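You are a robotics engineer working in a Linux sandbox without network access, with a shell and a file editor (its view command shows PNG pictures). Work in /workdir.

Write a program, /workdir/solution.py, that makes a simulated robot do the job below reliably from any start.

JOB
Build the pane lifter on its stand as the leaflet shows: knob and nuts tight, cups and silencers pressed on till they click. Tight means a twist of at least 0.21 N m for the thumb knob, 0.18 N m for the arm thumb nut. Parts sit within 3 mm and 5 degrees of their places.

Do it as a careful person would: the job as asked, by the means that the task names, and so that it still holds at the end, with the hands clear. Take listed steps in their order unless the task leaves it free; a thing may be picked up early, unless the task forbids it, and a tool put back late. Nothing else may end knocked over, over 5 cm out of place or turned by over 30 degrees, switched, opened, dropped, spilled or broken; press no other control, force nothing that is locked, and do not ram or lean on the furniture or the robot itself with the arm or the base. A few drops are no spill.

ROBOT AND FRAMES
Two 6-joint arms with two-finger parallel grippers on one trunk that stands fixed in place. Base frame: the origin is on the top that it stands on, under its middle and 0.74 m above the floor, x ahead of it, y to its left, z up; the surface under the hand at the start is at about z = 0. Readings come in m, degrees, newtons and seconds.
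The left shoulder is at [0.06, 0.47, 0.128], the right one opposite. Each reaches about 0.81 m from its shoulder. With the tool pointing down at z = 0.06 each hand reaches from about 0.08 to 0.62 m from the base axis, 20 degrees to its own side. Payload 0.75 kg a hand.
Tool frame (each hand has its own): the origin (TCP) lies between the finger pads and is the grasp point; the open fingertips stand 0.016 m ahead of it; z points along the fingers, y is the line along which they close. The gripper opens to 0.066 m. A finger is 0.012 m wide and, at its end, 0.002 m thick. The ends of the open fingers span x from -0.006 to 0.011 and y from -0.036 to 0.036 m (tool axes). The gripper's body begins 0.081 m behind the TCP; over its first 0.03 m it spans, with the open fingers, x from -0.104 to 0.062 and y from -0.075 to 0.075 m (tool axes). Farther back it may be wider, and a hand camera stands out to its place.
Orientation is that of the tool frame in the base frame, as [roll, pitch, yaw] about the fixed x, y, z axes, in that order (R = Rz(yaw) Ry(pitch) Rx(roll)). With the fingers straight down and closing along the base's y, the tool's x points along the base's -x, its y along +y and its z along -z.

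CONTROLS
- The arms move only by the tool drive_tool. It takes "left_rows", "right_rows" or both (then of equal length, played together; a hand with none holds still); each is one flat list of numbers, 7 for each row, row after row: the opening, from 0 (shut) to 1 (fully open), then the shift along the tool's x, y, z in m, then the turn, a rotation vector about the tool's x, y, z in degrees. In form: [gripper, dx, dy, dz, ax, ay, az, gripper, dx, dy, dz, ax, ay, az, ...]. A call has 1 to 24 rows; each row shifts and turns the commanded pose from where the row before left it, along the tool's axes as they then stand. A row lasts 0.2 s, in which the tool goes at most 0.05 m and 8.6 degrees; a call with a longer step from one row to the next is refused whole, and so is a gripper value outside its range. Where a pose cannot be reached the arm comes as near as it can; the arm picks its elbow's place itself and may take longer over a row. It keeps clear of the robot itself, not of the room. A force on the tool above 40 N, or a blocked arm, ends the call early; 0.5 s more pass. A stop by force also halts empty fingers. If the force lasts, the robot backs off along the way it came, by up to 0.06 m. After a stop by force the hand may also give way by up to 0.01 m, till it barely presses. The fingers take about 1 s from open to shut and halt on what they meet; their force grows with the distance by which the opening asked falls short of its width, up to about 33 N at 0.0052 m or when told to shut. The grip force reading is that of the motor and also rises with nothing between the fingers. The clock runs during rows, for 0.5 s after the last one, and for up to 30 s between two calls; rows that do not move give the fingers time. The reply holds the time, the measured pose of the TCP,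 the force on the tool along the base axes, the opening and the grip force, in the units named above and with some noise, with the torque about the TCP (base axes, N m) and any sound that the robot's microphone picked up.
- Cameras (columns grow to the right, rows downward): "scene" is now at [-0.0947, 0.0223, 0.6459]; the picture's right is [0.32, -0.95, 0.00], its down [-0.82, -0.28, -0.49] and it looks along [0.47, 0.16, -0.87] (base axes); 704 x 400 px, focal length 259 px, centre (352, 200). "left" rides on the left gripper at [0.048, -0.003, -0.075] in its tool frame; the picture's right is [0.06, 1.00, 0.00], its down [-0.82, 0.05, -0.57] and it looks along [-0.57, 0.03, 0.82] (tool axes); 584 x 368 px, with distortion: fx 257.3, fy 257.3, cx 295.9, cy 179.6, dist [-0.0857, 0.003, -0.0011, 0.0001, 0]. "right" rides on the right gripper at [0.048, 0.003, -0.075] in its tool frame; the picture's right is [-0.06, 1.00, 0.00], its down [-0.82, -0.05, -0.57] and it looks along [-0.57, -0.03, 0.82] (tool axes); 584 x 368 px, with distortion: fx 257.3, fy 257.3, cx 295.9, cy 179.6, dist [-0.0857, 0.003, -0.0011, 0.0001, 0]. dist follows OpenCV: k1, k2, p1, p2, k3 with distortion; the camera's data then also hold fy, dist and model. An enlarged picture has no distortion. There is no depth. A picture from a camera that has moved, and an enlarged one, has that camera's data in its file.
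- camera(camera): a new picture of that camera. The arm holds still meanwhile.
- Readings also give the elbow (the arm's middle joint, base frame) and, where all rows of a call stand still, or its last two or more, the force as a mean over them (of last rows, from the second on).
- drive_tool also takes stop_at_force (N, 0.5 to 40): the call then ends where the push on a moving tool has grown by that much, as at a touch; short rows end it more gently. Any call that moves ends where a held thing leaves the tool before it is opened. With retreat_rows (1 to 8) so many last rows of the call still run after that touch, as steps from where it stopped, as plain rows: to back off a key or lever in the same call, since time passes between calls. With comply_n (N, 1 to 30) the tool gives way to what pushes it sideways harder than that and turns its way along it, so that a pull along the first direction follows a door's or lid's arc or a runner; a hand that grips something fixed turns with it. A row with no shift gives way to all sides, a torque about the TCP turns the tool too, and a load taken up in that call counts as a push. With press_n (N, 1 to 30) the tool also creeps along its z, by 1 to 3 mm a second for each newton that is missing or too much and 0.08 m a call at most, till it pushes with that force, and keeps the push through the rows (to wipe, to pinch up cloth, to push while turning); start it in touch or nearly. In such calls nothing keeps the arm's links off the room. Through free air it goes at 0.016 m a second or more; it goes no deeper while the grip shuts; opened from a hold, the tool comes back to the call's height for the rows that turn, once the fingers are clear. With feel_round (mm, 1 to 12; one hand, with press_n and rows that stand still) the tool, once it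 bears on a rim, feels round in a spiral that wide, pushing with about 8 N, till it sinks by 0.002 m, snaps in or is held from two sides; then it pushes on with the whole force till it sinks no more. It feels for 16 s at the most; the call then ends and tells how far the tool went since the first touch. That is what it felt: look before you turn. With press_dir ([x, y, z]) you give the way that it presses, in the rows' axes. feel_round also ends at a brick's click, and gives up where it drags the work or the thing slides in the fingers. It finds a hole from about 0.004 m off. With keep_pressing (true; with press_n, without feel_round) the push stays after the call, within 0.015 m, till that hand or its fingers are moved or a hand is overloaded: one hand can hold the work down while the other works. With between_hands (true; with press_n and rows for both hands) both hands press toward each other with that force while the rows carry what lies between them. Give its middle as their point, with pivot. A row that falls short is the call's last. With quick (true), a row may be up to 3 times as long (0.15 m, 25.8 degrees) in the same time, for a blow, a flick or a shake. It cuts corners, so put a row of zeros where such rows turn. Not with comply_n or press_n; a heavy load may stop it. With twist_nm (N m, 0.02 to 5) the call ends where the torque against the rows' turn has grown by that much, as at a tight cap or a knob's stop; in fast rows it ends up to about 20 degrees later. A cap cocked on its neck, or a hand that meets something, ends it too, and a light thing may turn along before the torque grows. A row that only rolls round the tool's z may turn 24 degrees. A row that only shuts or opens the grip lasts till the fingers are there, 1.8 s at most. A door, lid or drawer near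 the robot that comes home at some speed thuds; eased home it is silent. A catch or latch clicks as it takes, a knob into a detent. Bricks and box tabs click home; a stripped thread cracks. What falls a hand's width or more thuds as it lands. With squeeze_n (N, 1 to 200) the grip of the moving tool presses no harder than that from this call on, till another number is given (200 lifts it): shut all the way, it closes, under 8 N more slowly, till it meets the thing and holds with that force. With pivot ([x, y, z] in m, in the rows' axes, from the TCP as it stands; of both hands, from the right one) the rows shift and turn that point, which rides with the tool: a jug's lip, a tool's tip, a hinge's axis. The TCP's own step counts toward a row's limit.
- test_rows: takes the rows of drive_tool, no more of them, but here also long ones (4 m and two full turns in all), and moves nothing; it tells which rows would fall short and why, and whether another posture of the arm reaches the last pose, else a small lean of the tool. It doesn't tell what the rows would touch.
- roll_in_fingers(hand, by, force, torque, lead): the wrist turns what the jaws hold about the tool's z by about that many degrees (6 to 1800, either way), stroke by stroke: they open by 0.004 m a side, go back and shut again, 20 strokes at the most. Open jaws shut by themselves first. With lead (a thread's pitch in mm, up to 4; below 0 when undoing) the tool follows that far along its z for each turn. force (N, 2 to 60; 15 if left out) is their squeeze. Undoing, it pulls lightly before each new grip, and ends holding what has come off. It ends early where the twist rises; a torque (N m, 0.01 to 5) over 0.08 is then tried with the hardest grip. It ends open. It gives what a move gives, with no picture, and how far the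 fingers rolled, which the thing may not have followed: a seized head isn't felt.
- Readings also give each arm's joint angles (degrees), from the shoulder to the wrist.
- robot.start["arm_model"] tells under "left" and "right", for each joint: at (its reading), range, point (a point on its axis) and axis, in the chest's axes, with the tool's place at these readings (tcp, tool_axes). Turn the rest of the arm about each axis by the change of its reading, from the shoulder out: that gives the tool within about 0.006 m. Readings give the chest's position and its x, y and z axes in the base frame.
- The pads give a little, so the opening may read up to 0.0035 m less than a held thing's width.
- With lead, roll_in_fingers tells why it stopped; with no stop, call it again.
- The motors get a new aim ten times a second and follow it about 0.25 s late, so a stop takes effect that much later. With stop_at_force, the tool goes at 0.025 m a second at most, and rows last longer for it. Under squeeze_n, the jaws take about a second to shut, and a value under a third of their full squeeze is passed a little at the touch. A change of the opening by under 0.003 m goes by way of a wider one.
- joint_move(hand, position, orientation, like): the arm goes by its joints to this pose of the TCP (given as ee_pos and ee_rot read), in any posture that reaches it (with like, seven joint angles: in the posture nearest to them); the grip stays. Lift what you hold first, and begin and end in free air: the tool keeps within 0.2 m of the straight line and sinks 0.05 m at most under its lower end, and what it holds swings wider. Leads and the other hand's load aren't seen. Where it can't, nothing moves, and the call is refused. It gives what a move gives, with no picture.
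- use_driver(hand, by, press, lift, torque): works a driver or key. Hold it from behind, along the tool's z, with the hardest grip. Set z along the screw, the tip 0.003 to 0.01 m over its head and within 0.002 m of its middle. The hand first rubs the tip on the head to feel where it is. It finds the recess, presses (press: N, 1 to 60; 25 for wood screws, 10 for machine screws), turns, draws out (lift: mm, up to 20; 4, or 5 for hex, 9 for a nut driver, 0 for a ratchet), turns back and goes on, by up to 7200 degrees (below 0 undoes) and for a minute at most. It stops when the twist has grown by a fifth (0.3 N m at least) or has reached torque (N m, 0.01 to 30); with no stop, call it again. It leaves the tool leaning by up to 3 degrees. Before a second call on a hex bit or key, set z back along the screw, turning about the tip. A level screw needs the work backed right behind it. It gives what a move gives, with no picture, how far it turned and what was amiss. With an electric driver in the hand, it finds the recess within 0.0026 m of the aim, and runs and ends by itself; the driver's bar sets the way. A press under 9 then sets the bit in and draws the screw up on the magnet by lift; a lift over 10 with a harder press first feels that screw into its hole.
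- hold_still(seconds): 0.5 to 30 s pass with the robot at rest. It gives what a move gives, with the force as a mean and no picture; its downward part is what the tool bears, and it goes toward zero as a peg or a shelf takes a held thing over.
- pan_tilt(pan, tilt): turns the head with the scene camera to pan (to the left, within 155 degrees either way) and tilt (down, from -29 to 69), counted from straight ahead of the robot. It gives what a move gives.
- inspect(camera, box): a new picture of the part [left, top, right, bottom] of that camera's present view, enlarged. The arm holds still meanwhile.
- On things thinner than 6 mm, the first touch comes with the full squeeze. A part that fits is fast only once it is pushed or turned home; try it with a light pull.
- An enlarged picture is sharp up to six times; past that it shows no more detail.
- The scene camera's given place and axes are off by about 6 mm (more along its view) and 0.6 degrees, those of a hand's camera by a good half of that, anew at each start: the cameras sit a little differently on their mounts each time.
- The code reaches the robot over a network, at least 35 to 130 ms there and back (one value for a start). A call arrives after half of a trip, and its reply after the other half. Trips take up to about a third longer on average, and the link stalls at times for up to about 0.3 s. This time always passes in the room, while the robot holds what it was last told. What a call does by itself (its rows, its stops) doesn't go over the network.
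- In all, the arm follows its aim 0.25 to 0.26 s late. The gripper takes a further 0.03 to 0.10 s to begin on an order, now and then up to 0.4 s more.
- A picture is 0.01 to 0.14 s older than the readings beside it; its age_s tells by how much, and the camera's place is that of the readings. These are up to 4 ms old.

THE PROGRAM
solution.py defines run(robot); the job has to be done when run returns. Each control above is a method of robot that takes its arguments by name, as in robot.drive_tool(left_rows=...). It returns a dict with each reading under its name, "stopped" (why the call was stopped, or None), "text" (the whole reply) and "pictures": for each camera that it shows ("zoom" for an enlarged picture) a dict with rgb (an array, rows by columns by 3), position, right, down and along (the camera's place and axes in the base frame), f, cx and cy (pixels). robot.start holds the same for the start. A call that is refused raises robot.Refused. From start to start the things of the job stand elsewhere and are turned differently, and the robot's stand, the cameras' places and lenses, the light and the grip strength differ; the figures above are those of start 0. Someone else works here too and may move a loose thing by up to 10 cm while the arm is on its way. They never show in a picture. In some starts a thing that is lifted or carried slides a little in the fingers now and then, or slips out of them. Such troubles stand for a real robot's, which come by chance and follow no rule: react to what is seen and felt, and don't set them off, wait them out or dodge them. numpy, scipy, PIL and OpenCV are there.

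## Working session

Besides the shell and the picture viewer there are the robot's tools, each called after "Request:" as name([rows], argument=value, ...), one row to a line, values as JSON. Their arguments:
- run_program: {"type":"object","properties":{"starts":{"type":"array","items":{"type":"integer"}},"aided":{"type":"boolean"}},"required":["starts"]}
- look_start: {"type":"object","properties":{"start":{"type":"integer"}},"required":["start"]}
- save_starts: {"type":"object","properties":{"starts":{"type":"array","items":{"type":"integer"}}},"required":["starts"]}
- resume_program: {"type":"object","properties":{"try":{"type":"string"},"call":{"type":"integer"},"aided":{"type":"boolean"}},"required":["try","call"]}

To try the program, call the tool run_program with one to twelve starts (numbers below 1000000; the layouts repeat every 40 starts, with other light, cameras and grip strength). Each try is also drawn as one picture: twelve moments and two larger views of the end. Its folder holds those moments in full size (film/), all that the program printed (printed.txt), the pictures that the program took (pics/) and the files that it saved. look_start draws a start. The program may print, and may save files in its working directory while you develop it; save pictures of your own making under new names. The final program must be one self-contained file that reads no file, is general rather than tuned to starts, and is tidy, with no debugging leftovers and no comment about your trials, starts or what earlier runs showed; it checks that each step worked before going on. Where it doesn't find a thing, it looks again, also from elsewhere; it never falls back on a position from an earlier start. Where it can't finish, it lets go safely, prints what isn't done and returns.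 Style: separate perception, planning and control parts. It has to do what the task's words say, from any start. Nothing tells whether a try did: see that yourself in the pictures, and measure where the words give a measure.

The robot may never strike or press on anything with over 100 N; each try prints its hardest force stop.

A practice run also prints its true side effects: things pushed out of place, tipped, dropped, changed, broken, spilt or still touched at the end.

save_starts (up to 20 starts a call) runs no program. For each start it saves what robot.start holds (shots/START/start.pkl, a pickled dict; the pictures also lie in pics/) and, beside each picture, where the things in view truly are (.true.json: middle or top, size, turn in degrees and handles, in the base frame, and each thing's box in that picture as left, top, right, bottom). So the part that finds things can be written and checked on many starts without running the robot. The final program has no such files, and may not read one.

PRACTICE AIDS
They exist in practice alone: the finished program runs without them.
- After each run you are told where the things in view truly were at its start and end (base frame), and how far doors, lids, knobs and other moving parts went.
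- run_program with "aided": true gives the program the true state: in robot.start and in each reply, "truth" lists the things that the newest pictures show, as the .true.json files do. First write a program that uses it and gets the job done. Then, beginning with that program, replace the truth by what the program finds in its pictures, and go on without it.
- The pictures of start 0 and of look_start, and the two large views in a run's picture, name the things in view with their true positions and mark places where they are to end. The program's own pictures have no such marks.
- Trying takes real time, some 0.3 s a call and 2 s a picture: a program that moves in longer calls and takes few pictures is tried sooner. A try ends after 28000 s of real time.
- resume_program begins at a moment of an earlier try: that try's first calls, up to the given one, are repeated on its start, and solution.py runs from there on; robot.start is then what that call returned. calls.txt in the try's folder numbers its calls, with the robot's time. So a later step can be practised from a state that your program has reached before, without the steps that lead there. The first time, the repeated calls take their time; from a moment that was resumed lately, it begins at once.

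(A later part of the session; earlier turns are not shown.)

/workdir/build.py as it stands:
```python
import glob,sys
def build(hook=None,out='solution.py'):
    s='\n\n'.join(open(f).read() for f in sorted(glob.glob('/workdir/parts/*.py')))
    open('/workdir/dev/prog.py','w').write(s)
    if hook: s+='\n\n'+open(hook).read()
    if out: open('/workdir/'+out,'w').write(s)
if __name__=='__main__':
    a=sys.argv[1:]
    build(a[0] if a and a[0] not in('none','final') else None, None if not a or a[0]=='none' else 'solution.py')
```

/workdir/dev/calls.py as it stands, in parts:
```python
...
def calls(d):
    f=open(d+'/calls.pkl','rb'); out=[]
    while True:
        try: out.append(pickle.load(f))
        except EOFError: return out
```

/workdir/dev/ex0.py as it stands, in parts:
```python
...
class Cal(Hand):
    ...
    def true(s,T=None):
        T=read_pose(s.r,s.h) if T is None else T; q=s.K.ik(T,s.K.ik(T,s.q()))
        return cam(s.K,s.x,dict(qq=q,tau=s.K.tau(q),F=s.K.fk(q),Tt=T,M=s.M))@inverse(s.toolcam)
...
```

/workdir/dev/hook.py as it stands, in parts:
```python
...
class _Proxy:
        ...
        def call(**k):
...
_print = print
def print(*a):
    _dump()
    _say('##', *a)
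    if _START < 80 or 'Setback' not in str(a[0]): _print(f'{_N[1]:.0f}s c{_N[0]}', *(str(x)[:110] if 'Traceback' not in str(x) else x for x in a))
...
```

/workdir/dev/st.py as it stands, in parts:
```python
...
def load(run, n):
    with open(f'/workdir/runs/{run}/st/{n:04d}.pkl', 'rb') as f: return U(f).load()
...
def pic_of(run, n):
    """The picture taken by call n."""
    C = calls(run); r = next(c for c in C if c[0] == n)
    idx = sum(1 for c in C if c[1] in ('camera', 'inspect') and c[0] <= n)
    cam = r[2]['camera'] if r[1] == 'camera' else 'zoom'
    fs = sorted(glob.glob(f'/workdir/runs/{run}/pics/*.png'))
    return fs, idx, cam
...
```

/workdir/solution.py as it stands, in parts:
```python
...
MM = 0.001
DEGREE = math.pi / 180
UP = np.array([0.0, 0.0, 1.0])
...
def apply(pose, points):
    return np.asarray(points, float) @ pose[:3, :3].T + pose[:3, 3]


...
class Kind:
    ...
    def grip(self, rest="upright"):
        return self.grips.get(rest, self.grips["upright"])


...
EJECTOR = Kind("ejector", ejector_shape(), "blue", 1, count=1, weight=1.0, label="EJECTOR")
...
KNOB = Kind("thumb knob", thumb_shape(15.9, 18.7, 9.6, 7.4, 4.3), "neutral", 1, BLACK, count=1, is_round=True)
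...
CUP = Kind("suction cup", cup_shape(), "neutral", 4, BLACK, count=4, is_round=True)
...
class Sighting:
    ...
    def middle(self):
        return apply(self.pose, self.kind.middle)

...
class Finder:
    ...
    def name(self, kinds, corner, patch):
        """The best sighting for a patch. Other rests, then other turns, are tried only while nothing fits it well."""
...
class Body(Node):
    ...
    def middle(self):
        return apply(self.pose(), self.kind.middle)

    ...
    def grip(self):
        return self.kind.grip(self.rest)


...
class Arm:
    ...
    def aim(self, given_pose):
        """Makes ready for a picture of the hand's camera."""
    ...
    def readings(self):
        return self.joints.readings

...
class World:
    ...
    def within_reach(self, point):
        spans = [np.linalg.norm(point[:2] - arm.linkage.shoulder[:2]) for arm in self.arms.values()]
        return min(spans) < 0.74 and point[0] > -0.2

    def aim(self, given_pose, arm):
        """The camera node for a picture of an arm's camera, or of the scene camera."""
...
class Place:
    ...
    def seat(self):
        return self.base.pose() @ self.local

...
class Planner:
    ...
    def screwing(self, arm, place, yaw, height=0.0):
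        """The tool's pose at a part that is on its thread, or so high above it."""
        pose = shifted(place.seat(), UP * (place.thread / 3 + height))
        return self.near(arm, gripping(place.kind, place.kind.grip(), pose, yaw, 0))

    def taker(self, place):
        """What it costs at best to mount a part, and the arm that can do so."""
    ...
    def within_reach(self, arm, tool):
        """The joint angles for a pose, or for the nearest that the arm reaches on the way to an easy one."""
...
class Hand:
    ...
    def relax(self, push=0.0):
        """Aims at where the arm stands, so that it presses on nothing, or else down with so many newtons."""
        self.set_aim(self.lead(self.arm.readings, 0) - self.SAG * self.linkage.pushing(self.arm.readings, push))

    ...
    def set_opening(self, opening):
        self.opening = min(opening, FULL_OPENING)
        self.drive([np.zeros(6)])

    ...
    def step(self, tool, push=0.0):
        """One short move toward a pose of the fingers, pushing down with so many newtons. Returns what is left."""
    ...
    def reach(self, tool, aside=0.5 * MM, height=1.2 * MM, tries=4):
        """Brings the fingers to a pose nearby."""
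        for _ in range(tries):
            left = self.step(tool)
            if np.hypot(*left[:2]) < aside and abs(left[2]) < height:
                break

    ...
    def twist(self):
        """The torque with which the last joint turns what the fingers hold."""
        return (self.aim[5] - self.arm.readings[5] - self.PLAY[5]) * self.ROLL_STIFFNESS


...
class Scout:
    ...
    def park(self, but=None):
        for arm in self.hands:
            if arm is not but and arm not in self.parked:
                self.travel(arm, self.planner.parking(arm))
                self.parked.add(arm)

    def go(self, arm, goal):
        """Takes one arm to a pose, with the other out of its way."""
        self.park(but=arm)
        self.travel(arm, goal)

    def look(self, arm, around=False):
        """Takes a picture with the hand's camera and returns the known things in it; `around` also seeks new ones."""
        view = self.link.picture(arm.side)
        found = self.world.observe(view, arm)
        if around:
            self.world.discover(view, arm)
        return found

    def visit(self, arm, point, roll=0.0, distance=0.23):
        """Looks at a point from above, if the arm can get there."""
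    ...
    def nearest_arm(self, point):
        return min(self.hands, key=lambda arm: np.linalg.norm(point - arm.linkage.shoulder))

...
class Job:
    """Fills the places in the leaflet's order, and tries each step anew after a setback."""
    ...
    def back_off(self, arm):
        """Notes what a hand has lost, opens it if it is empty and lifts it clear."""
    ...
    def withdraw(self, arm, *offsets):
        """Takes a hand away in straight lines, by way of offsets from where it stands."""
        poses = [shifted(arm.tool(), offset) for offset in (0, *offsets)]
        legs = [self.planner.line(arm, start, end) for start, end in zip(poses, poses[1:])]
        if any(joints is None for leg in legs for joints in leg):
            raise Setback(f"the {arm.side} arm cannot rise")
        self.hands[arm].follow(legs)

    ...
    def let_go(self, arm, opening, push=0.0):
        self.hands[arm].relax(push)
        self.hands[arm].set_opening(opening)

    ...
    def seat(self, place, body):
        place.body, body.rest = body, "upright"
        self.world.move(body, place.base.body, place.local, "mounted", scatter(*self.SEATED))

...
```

View /workdir/runs/044_start37/film.png

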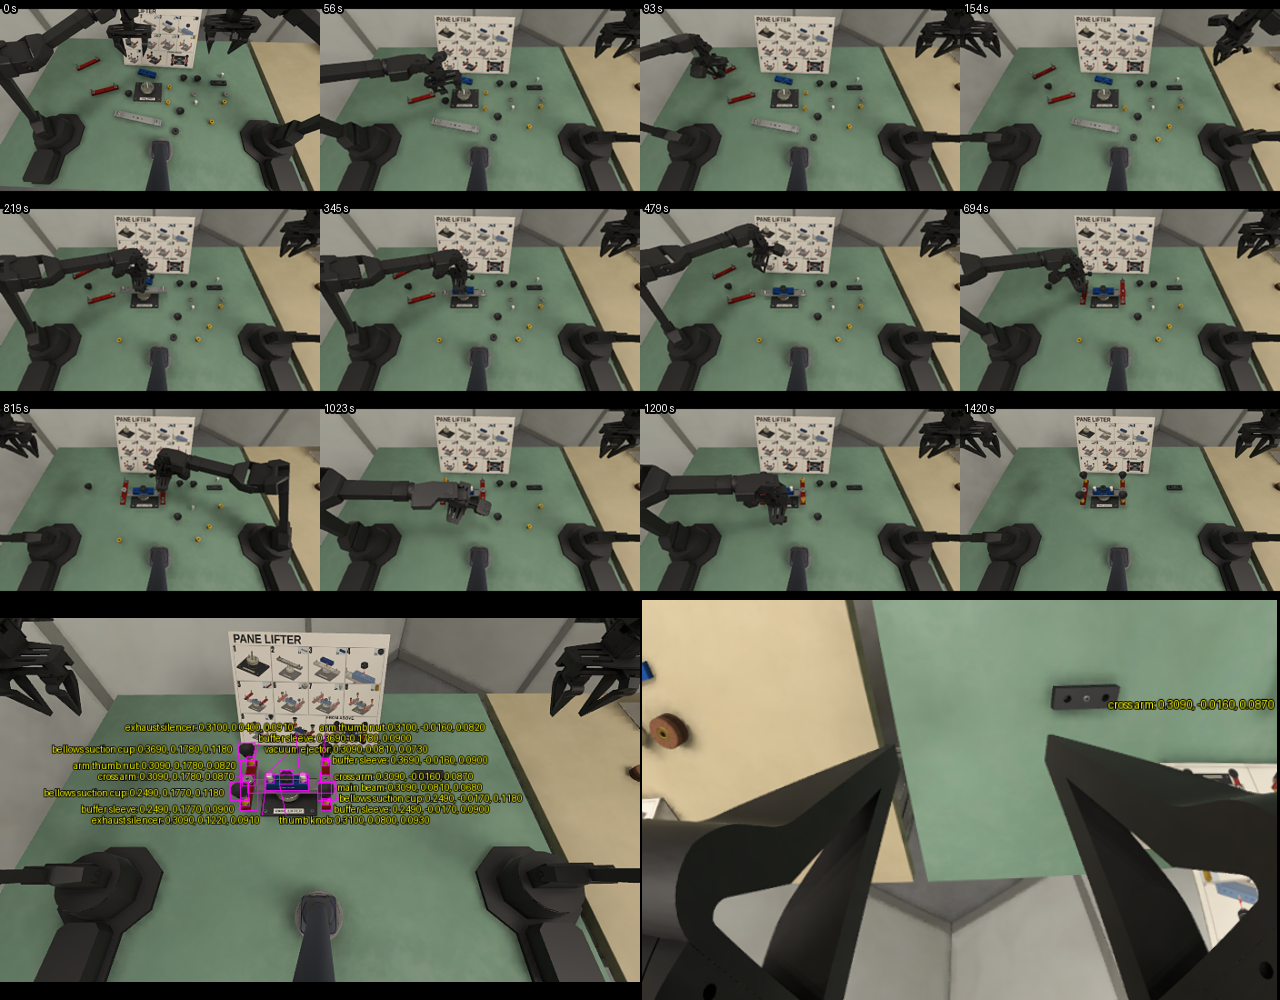

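```bash
cd /workdir/dev; cat > endshots.py <<'EOF'
import cv2, glob, numpy as np, sys, os
run = sys.argv[1]
dirs = sorted(glob.glob(f'/workdir/runs/{run}_start*'), key=lambda d: int(d.split('start')[-1]))
tiles, close = [], []
for d in dirs:
    im = cv2.imread(sorted(glob.glob(d + '/film/*.png'))[-1])
    b = im.astype(int); m = (b[..., 0] > b[..., 2] + 45) & (b[..., 0] > b[..., 1] + 20) & (b[..., 2] < 60)
    m[:, :im.shape[1] // 4] = 0; m[:, -im.shape[1] // 4:] = 0
    y, x = np.median(np.argwhere(m), axis=0).astype(int)
    t = cv2.resize(im[y - 55:y + 50, x - 70:x + 70], None, fx=3, fy=3, interpolation=cv2.INTER_CUBIC)
    cv2.putText(t, d.split('start')[-1], (5, 25), 0, 0.8, (0, 255, 255), 2); tiles.append(t)
    fs = sorted(glob.glob(d + '/pics/*.png'), key=lambda f: int(os.path.basename(f).split('_')[0]))
    t = cv2.imread(fs[-1]); cv2.putText(t, d.split('start')[-1], (5, 25), 0, 0.8, (0, 255, 255), 2); close.append(t)
def grid(ts, n):
    ts = ts + [0 * ts[0]] * (-len(ts) % n)
    return np.vstack([np.hstack(ts[i:i + n]) for i in range(0, len(ts), n)])
cv2.imwrite('/tmp/ends.png', grid(tiles, 4)); cv2.imwrite('/tmp/close.png', grid(close, 3)); print(im.shape)
EOF
python3 endshots.py 044
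```

```text
(400, 640, 3)
```

View /tmp/ends.png

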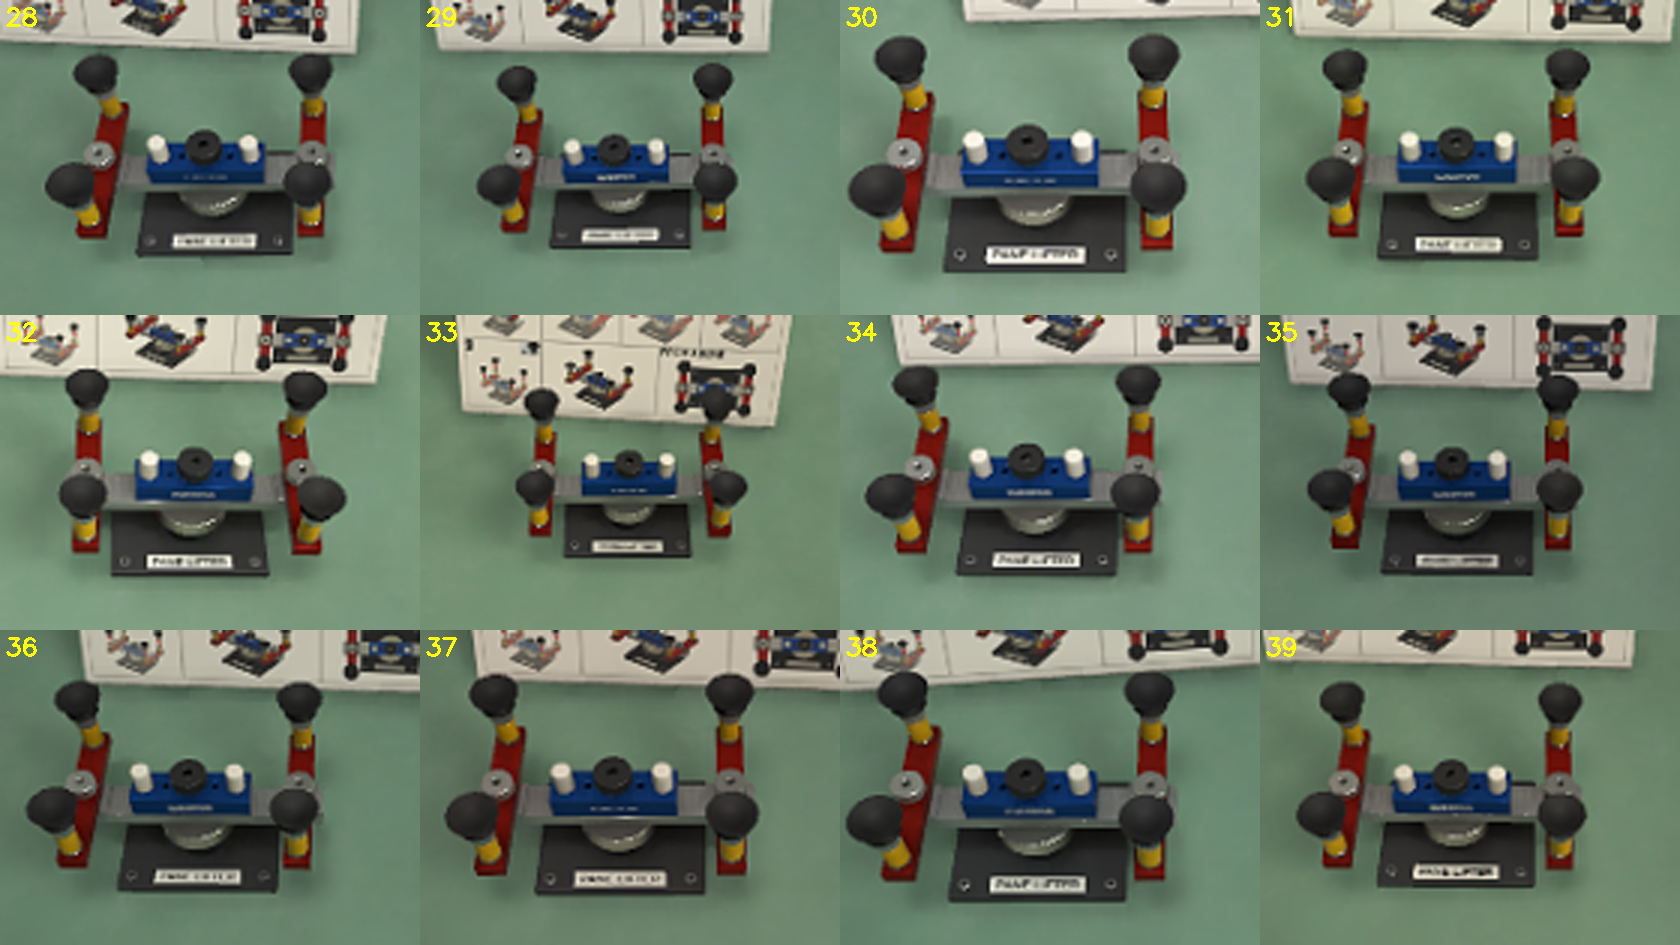

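View /tmp/close.png

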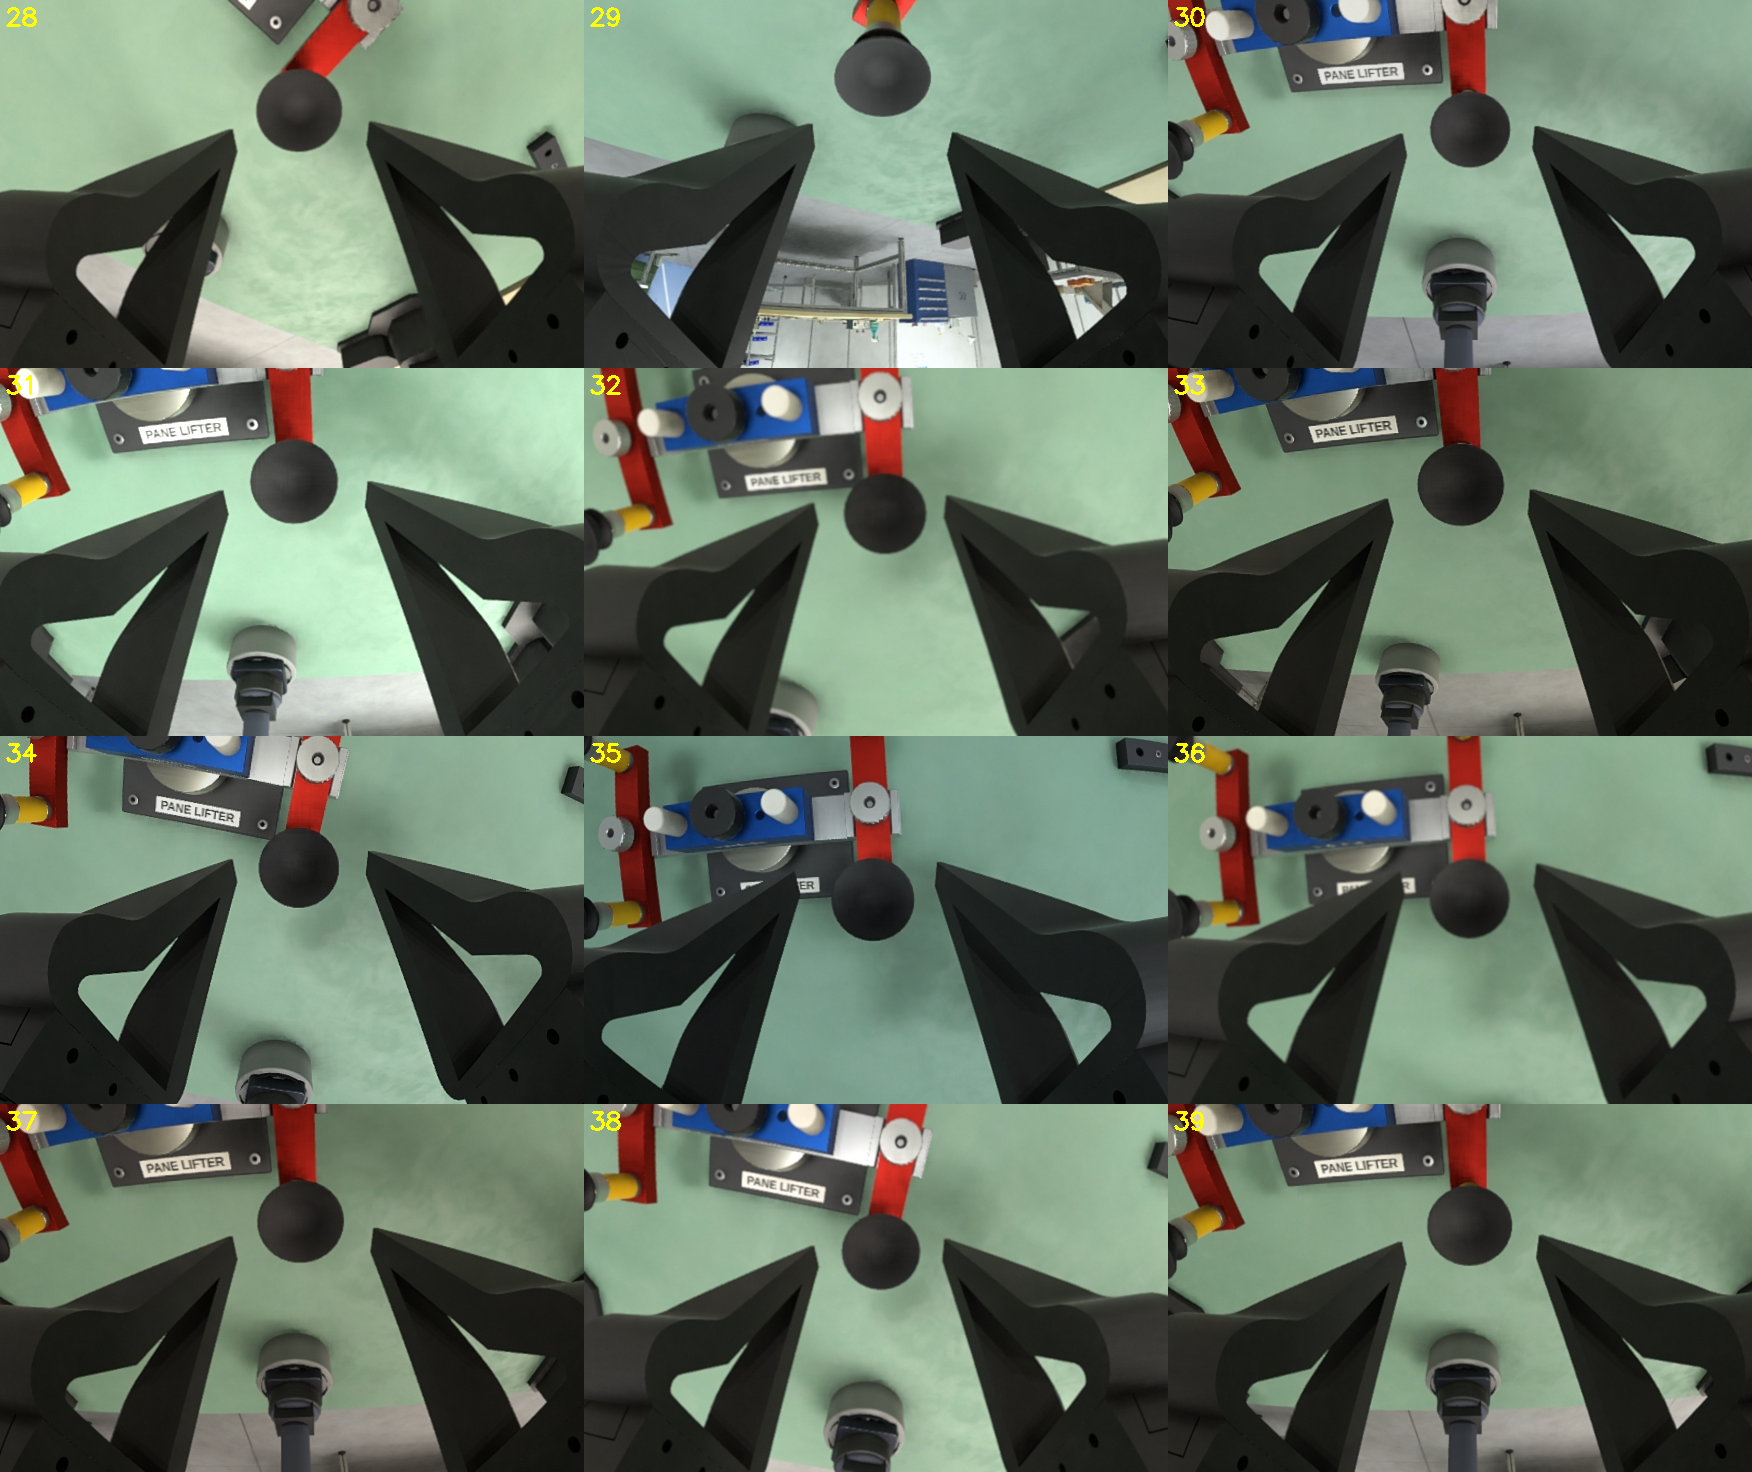

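```bash
cd /workdir/runs; for s in 28 29 30 31 32 35 37; do echo "== $s"; grep pan_tilt 044_start$s/calls.txt | tr '\n' ';'; echo; done; cd ../dev; cat > around.py <<'EOF'
import cv2, glob, numpy as np, sys, os
def pics(run):
    d = f'/workdir/runs/{run}'
    ns = [int(l.split()[0]) for l in open(d + '/calls.txt') if l.split()[-1] in ('camera', 'inspect')]
    fs = sorted(glob.glob(d + '/pics/*.png'), key=lambda f: int(os.path.basename(f).split('_')[0]))[3:]
    assert len(ns) == len(fs), (len(ns), len(fs))
    return list(zip(ns, fs))
rows = []
for spec in sys.argv[1:]:
    run, n, a, b = spec.split(':'); P = pics(run); i = next(k for k, (m, f) in enumerate(P) if m >= int(n))
    row = []
    for m, f in P[i - int(a):i + int(b)]:
        t = cv2.resize(cv2.imread(f), (400, 252)); cv2.putText(t, f'{run[-2:]} c{m}', (5, 20), 0, 0.6, (0, 255, 255), 2); row.append(t)
    rows.append(np.hstack(row))
cv2.imwrite('/tmp/a.png', np.vstack(rows))
EOF
```

```text
== 28
5 9.9 s pan_tilt;227 318.6 s pan_tilt;567 819.5 s pan_tilt;
== 29
5 10.1 s pan_tilt;
== 30
5 10.1 s pan_tilt;
== 31
5 9.8 s pan_tilt;132 177.8 s pan_tilt;
== 32
5 9.6 s pan_tilt;340 486.4 s pan_tilt;
== 35
5 9.9 s pan_tilt;
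== 37
5 9.2 s pan_tilt;223 310.8 s pan_tilt;
```

```bash
cd /workdir/dev; python3 around.py 044_start28:227:4:1 044_start28:567:4:1 044_start31:132:4:1 044_start32:340:4:1 044_start37:223:4:1
```

```text
(no output)
```

View /tmp/a.png

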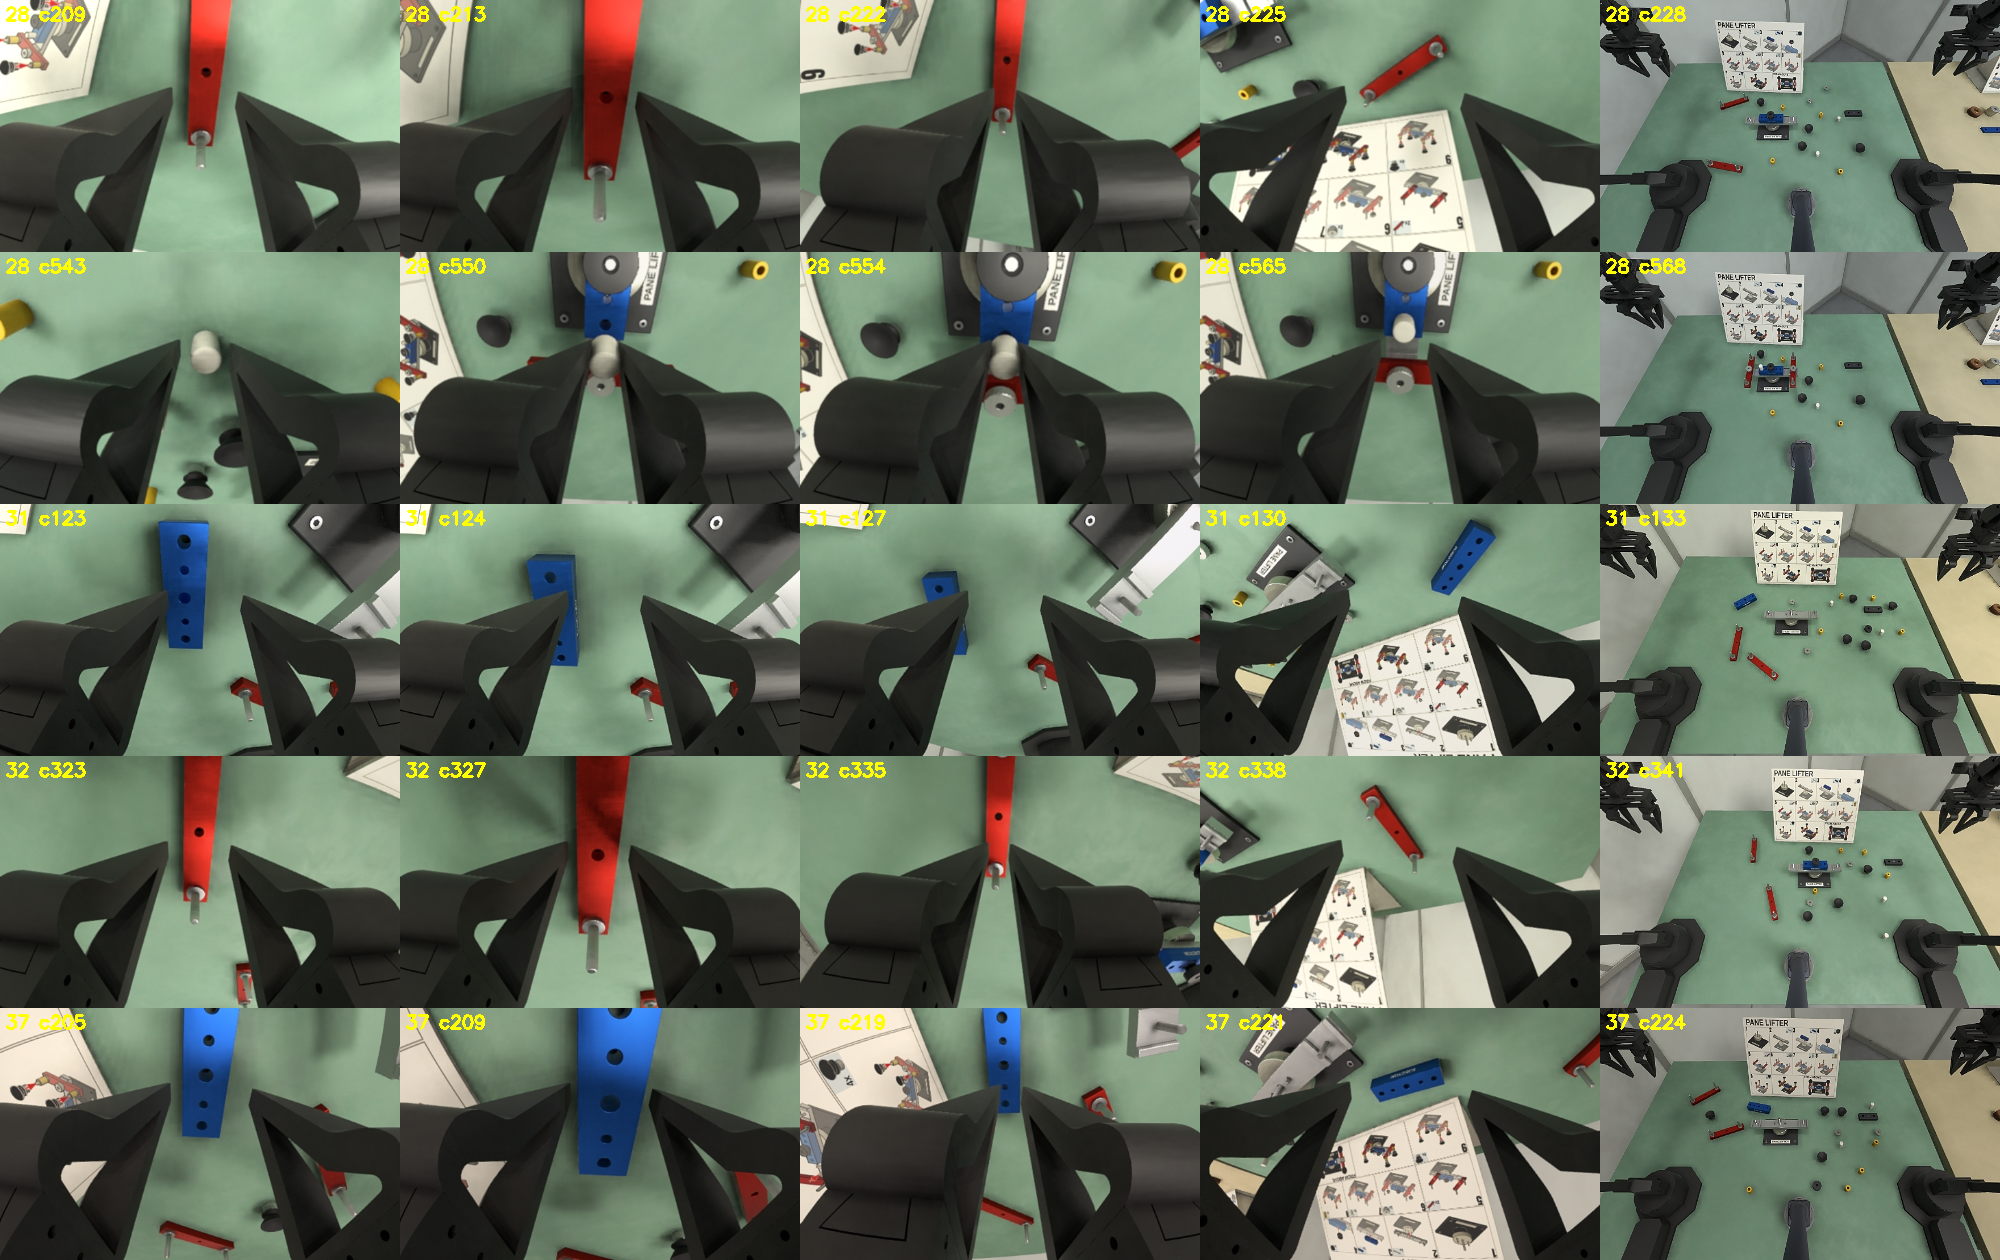

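```bash
cd /workdir/dev; cat > sheet.py <<'EOF'
import cv2, glob, numpy as np, sys, os
run, a, b = sys.argv[1], int(sys.argv[2]), int(sys.argv[3]); word = sys.argv[4] if len(sys.argv) > 4 else ''
d = f'/workdir/runs/{run}'
ns = [int(l.split()[0]) for l in open(d + '/calls.txt') if l.split()[-1] in ('camera', 'inspect')]
fs = sorted(glob.glob(d + '/pics/*.png'), key=lambda f: int(os.path.basename(f).split('_')[0]))[3:]
ts = []
sel = [(m, f) for m, f in zip(ns, fs) if a <= m <= b and word in os.path.basename(f)]
n = 9 if len(sel) > 30 else 4; w = 1800 // n
for m, f in sel:
    t = cv2.resize(cv2.imread(f), (w, w * 63 // 100), interpolation=cv2.INTER_AREA); cv2.putText(t, f'c{m}', (3, 14), 0, 0.5, (0, 255, 255), 2); ts.append(t)
ts += [0 * ts[0]] * (-len(ts) % n)
cv2.imwrite('/tmp/a.png', np.vstack([np.hstack(ts[i:i + n]) for i in range(0, len(ts), n)]))
EOF
python3 sheet.py 044_start31 170 1100 right
```

```text
(no output)
```

View /tmp/a.png

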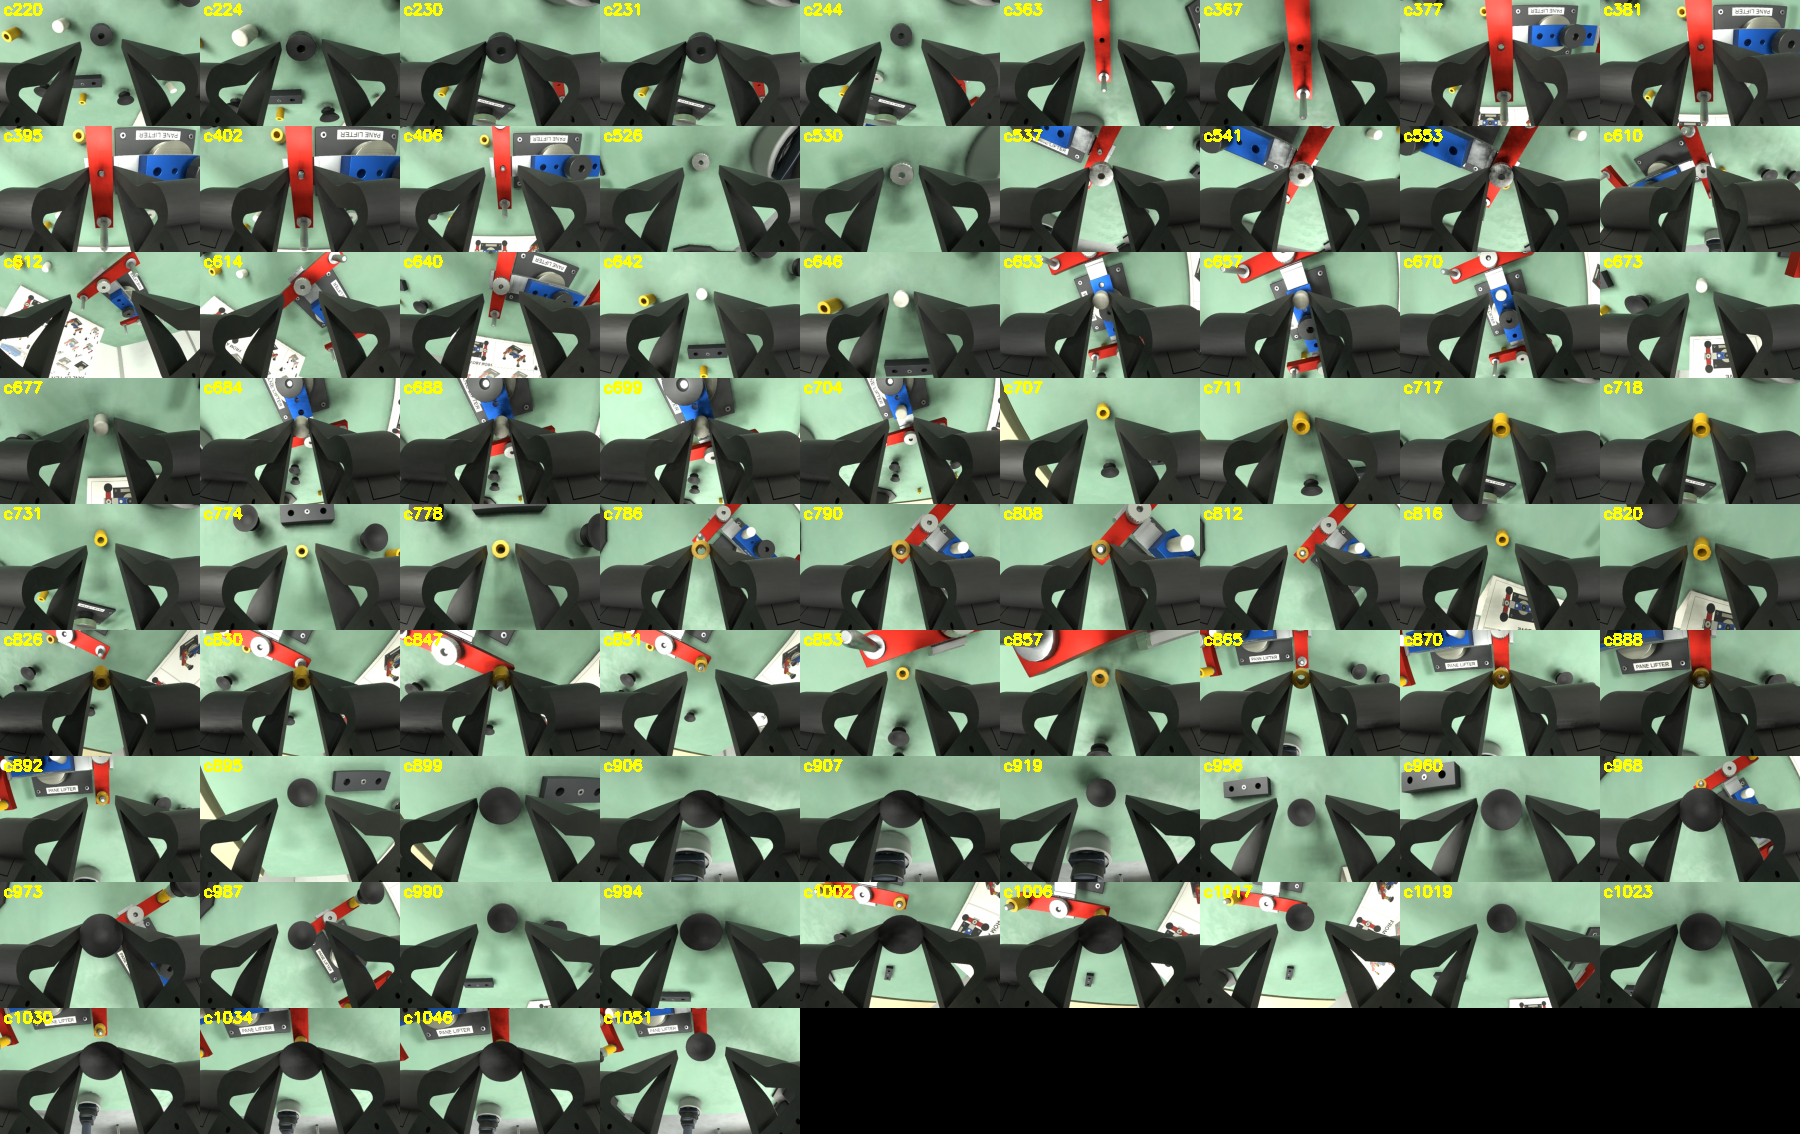

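```bash
cd /workdir/dev; cat > tq.py <<'EOF'
from st import *
import re
for d in sorted(glob.glob('/workdir/runs/04[123]_start*')):
    run = os.path.basename(d)
    if not os.path.exists(d + '/log.txt'): continue
    C = {c[0]: c for c in calls(run)}; out = []
    for l in open(d + '/log.txt'):
        if 'tighten True' in l:
            n = int(l.split()[1][1:]); tw = [tuple(map(float, x.split(':'))) for x in l.split()[4:]]
            side = 'left' if 'left_rows' in C[n][2] else 'right'
            ft = [C[m][3][side + '_ft_torque'][2] for m in range(n - len(tw) + 1, n + 1)]
            free = [C[m][3][side + '_ft_torque'][2] for m in range(n - 45, n) if m in C and 'twist_nm' in C[m][2] and not C[m][3]['stopped']]
            out.append('est %.2f ft %.2f free %.2f' % (max(t for a, t in tw), max(ft), np.median(free) if free else np.nan))
    if out: print(run, ' | '.join(out))
EOF
OMP_NUM_THREADS=1 python3 tq.py; grep -h "tighten True" ../runs/041_start2[45]/log.txt | cut -c1-220; python3 -c "
import json,glob
f=sorted(glob.glob('/workdir/shots/3/pics/*scene*.true.json'))[0]; d=json.load(open(f)); print(str(d)[:600])"
```

```text
041_start124 est 0.34 ft 0.41 free 0.06 | est 0.33 ft 0.36 free 0.03 | est 0.32 ft 0.31 free 0.01
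041_start128 est 0.40 ft 0.45 free 0.06 | est 0.33 ft 0.39 free 0.09
041_start139 est 0.45 ft 0.50 free 0.06 | est 0.33 ft 0.36 free 0.03 | est 0.30 ft 0.35 free 0.03
041_start20 est 0.36 ft 0.42 free 0.06 | est 0.32 ft 0.41 free 0.01 | est 0.37 ft 0.38 free 0.05
041_start21 est 0.38 ft 0.44 free 0.03 | est 0.34 ft 0.39 free 0.02 | est 0.32 ft 0.40 free 0.04
041_start22 est 0.38 ft 0.37 free 0.04 | est 0.34 ft 0.39 free 0.05 | est 0.30 ft 0.38 free 0.02
041_start23 est 0.44 ft 0.42 free 0.04 | est 0.31 ft 0.34 free 0.06 | est 0.40 ft 0.38 free 0.03
041_start24 est 0.34 ft 0.35 free 0.04 | est 0.32 ft 0.35 free 0.01 | est 0.31 ft 0.29 free 0.02
041_start25 est 0.33 ft 0.35 free 0.05 | est 0.44 ft 0.47 free 0.04 | est 0.34 ft 0.36 free 0.04
041_start26 est 0.36 ft 0.40 free 0.05
041_start27 est 0.48 ft 0.55 free 0.04 | est 0.33 ft 0.38 free 0.02 | est 0.35 ft 0.37 free 0.03
042_start121 est 0.36 ft 0.46 free 0.03 | est 0.35 ft 0.41 free 0.00 | est 0.35 ft 0.37 free -0.01
042_start123 est 0.39 ft 0.41 free 0.05 | est 0.32 ft 0.32 free 0.04 | est 0.36 ft 0.36 free 0.02
042_start125 est 0.39 ft 0.42 free 0.10 | est 0.33 ft 0.40 free 0.04 | est 0.31 ft 0.35 free 0.01
042_start126 est 0.48 ft 0.61 free 0.08 | est 0.38 ft 0.32 free 0.04 | est 0.31 ft 0.31 free 0.08
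042_start127 est 0.39 ft 0.44 free 0.04 | est 0.33 ft 0.37 free 0.05 | est 0.30 ft 0.35 free 0.04
042_start129 est 0.37 ft 0.41 free 0.06 | est 0.35 ft 0.40 free 0.04 | est 0.35 ft 0.42 free 0.03
042_start130 est 0.44 ft 0.47 free 0.03 | est 0.36 ft 0.34 free 0.04 | est 0.30 ft 0.34 free 0.03
042_start131 est 0.33 ft 0.35 free 0.04
042_start132 est 0.38 ft 0.43 free 0.07 | est 0.34 ft 0.29 free 0.07 | est 0.33 ft 0.42 free 0.01
042_start133 est 0.34 ft 0.33 free 0.04
042_start134 est 0.35 ft 0.39 free 0.04 | est 0.33 ft 0.43 free 0.01 | est 0.32 ft 0.37 free 0.02
042_start26 est 0.35 ft 0.41 free 0.06 | est 0.35 ft 0.35 free 0.04 | est 0.36 ft 0.37 free 0.01
043_start131 est 0.39 ft 0.41 free 0.03
043_start133 est 0.44 ft 0.46 free 0.04
043_start135 est 0.36 ft 0.37 free 0.04
043_start136 est 0.38 ft 0.39 free 0.01
043_start137 est 0.32 ft 0.34 free 0.04
043_start138 est 0.35 ft 0.35 free 0.03
359s c223  tighten True 116:0.29 119:0.32 122:0.34
589s c391  tighten True 112:0.21 115:0.18 118:0.21 121:0.17 125:0.12 128:0.12 131:0.10 134:0.00 137:0.03 140:0.15 142:0.17 145:0.23 148:0.27 150:0.32
757s c500  tighten True -23:0.18 -21:0.25 -18:0.24 -15:0.25 -12:0.28 -9:0.31
392s c249  tighten True 122:0.31 125:0.33
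610s c414  tighten True 142:0.27 144:0.29 147:0.29 149:0.44
734s c495  tighten True 145:0.09 148:0.12 151:0.19 153:0.21 156:0.26 159:0.27 162:0.29 165:0.34
{'time_s': 0.0, 'things': [{'name': 'main beam', 'centre': [0.155, 0.277, 0.018], 'size': [0.236, 0.032, 0.036], 'yaw': 90.0, 'tilt': 0, 'foot_top_z': [0.0, 0.036], 'box': [193, 205, 306, 241]}, {'name': 'vacuum ejector', 'centre': [0.294, 0.439, 0.011], 'size': [0.106, 0.032, 0.022], 'yaw': -82.0, 'tilt': 0, 'foot_top_z': [0.0, 0.022], 'box': [177, 147, 229, 166]}, {'name': 'cross arm', 'centre': [0.542, 0.257, 0.025], 'size': [0.024, 0.146, 0.05], 'yaw': 151.0, 'tilt': 0, 'foot_top_z': [0.0, 0.05], 'box': [284, 70, 330, 112]}, {'name': 'buffer sleeve', 'centre': [0.375, -0.041, 0.012], 'size
```

```bash
cd /workdir; cp solution.py final_044.py; cat dev/hook.py > dev/hook2.py; cat >> dev/hook2.py <<'EOF'

def _truth(J, camera):
    r = J.link.call('camera', camera=camera)['truth']
    return r['things'] if isinstance(r, dict) and 'things' in r else r
def _near(J, arm, place):
    T = _truth(J, arm.side)
    if isinstance(T, dict): T = [t for v in T.values() for t in (v['things'] if isinstance(v, dict) else v)]
    m = apply(place.seat(), place.kind.middle)
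    return min((t for t in T if place.kind.name.split()[-1] in t['name']), key=lambda t: np.linalg.norm(np.array(t['centre']) - m))
_work = Job.work
def _audit(J):
    _work(J); _print('work done c%d' % _N[0]); out = []
    for place in J.places:
        if not place.twist: continue
        try:
            arm = J.planner.taker(place)[1]; hand = J.hands[arm]; o = place.seat()[:3, 3] - arm.linkage.shoulder
            base = math.pi / 2 * (place.kind is KNOB)
            yaw = min((base, base + math.pi), key=lambda y: abs(J.planner.within_reach(arm, J.planner.screwing(arm, place, y))[5]))
            at = partial(J.planner.screwing, arm, place, yaw); hand.opening = place.kind.grip().opening
            J.scout.go(arm, at(0.07)); J.scout.look(arm)
            for h in (55, 40, 28): hand.step(at(h * MM))
            J.scout.look(arm); a = _near(J, arm, place)
            for h in (15, 5): hand.step(at(h * MM))
            hand.reach(at(0)); hand.relax(); hand.set_opening(0); q = arm.readings[5]; f0 = _JOB[1].last[arm.side + '_ft_torque'][2]
            for i in range(24):
                hand.roll(hand.aim[5] + 0.5 * DEGREE)
                if hand.twist() > place.twist + 0.01: break
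            tw, dq, f1 = hand.twist(), np.degrees(arm.readings[5] - q), _JOB[1].last[arm.side + '_ft_torque'][2]
            J.let_go(arm, place.kind.grip().opening); J.withdraw(arm, UP * 0.07); b = _near(J, arm, place)
            out.append('%s tw %.2f ft %.2f>%.2f roll %.1f true %+.0f' % (place.kind.name[6:], tw, f0, f1, dq, (b['yaw'] - a['yaw'] + 180) % 360 - 180))
        except Setback as s: out.append(str(s)[:60]); J.back_off(arm)
    _print('AUDIT', ' | '.join(out)); out = []
    for place in J.places:
        if place.kind in (CUP, EJECTOR):
            arm = J.scout.nearest_arm(place.body.middle())
            for roll in (0, 90, -90):
                if J.scout.visit(arm, place.body.middle(), roll, 0.17): break
            t = _near(J, arm, place)
            out.append('%s %s t%s' % (place.kind.name[-3:], t['centre'], t.get('tilt')))
    J.scout.park(); T = _truth(J, 'scene')
    _print(' '.join(out), 'tilts', [t.get('tilt') for t in T] if isinstance(T, list) else str(T)[:300])
Job.work = _audit
EOF
python3 build.py dev/hook2.py; python3 -m py_compile solution.py && echo ok; grep -l "'truth'\|\"truth\"" -r src dev/*.py 2>/dev/null | head; grep -h "truth" -r src/*.py | head -5
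```

```text
ok
dev/ex0.py
dev/hook2.py
dev/q5.py
dev/v3.py
```

```bash
cd /workdir; grep -h "truth" dev/ex0.py dev/q5.py dev/v3.py | cut -c1-260 | head
```

```text
    print(f"{r['time']:.0f} {tag}: c{c[:2].round(1)} z{(W[2,3]-ref[2,3])*1000:.1f} roll{r[h+'_joint angles'][6]} err{np.degrees(difference(read_pose(r,h),A.cmd)[5]):.1f} w{r[h+'_gripper_width']*1000:.1f} g{r[h+'_grasp_force']} Tz{r[h+'_ft_torque'][2]}",*[(k,r[
    r=A.robot.camera(camera=A.h); t=[x for x in r['truth'] if x['name']==name]
    if not t: t=[x for x in A.robot.camera(camera='scene')['truth'] if x['name']==name]
def extra(A): return [(k,A.r[k]) for k in A.r if not k.startswith(('left','right','chest','head','pict','text','time','stopped','stops','truth','arm_m'))]
    if not C[0][3].get('truth'): continue
            ts = [t for t in C[n][3].get('truth') or [] if word in t['name'] and np.hypot(*(np.array(t['centre'][:2]) * 1000 - c['seat'][:2])) < 15 and t['centre'][2] > 0.06]
    truth={}
        for t in r.get('truth',[]): truth[(t['name'],round(t['centre'][0],2),round(t['centre'][1],2))]=t
    truth=list(truth.values()); t0=time.time(); last='scene'
            if last=='zoom': print('  scene',f'{time.time()-t0:.1f}s',score(W,truth),[b.kind.name for b in W.things(state='fixed')])
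```

```bash
cd /workdir; sed -i "s/key=lambda t: np.linalg.norm(np.array(t\['centre'\]) - m))/key=lambda t: np.linalg.norm(np.array(t['centre']) - m), default=dict(yaw=math.nan, centre=None))/" dev/hook2.py; python3 build.py dev/hook2.py; python3 -m py_compile solution.py && grep -c "default=dict(yaw" solution.py
```

```text
1
```

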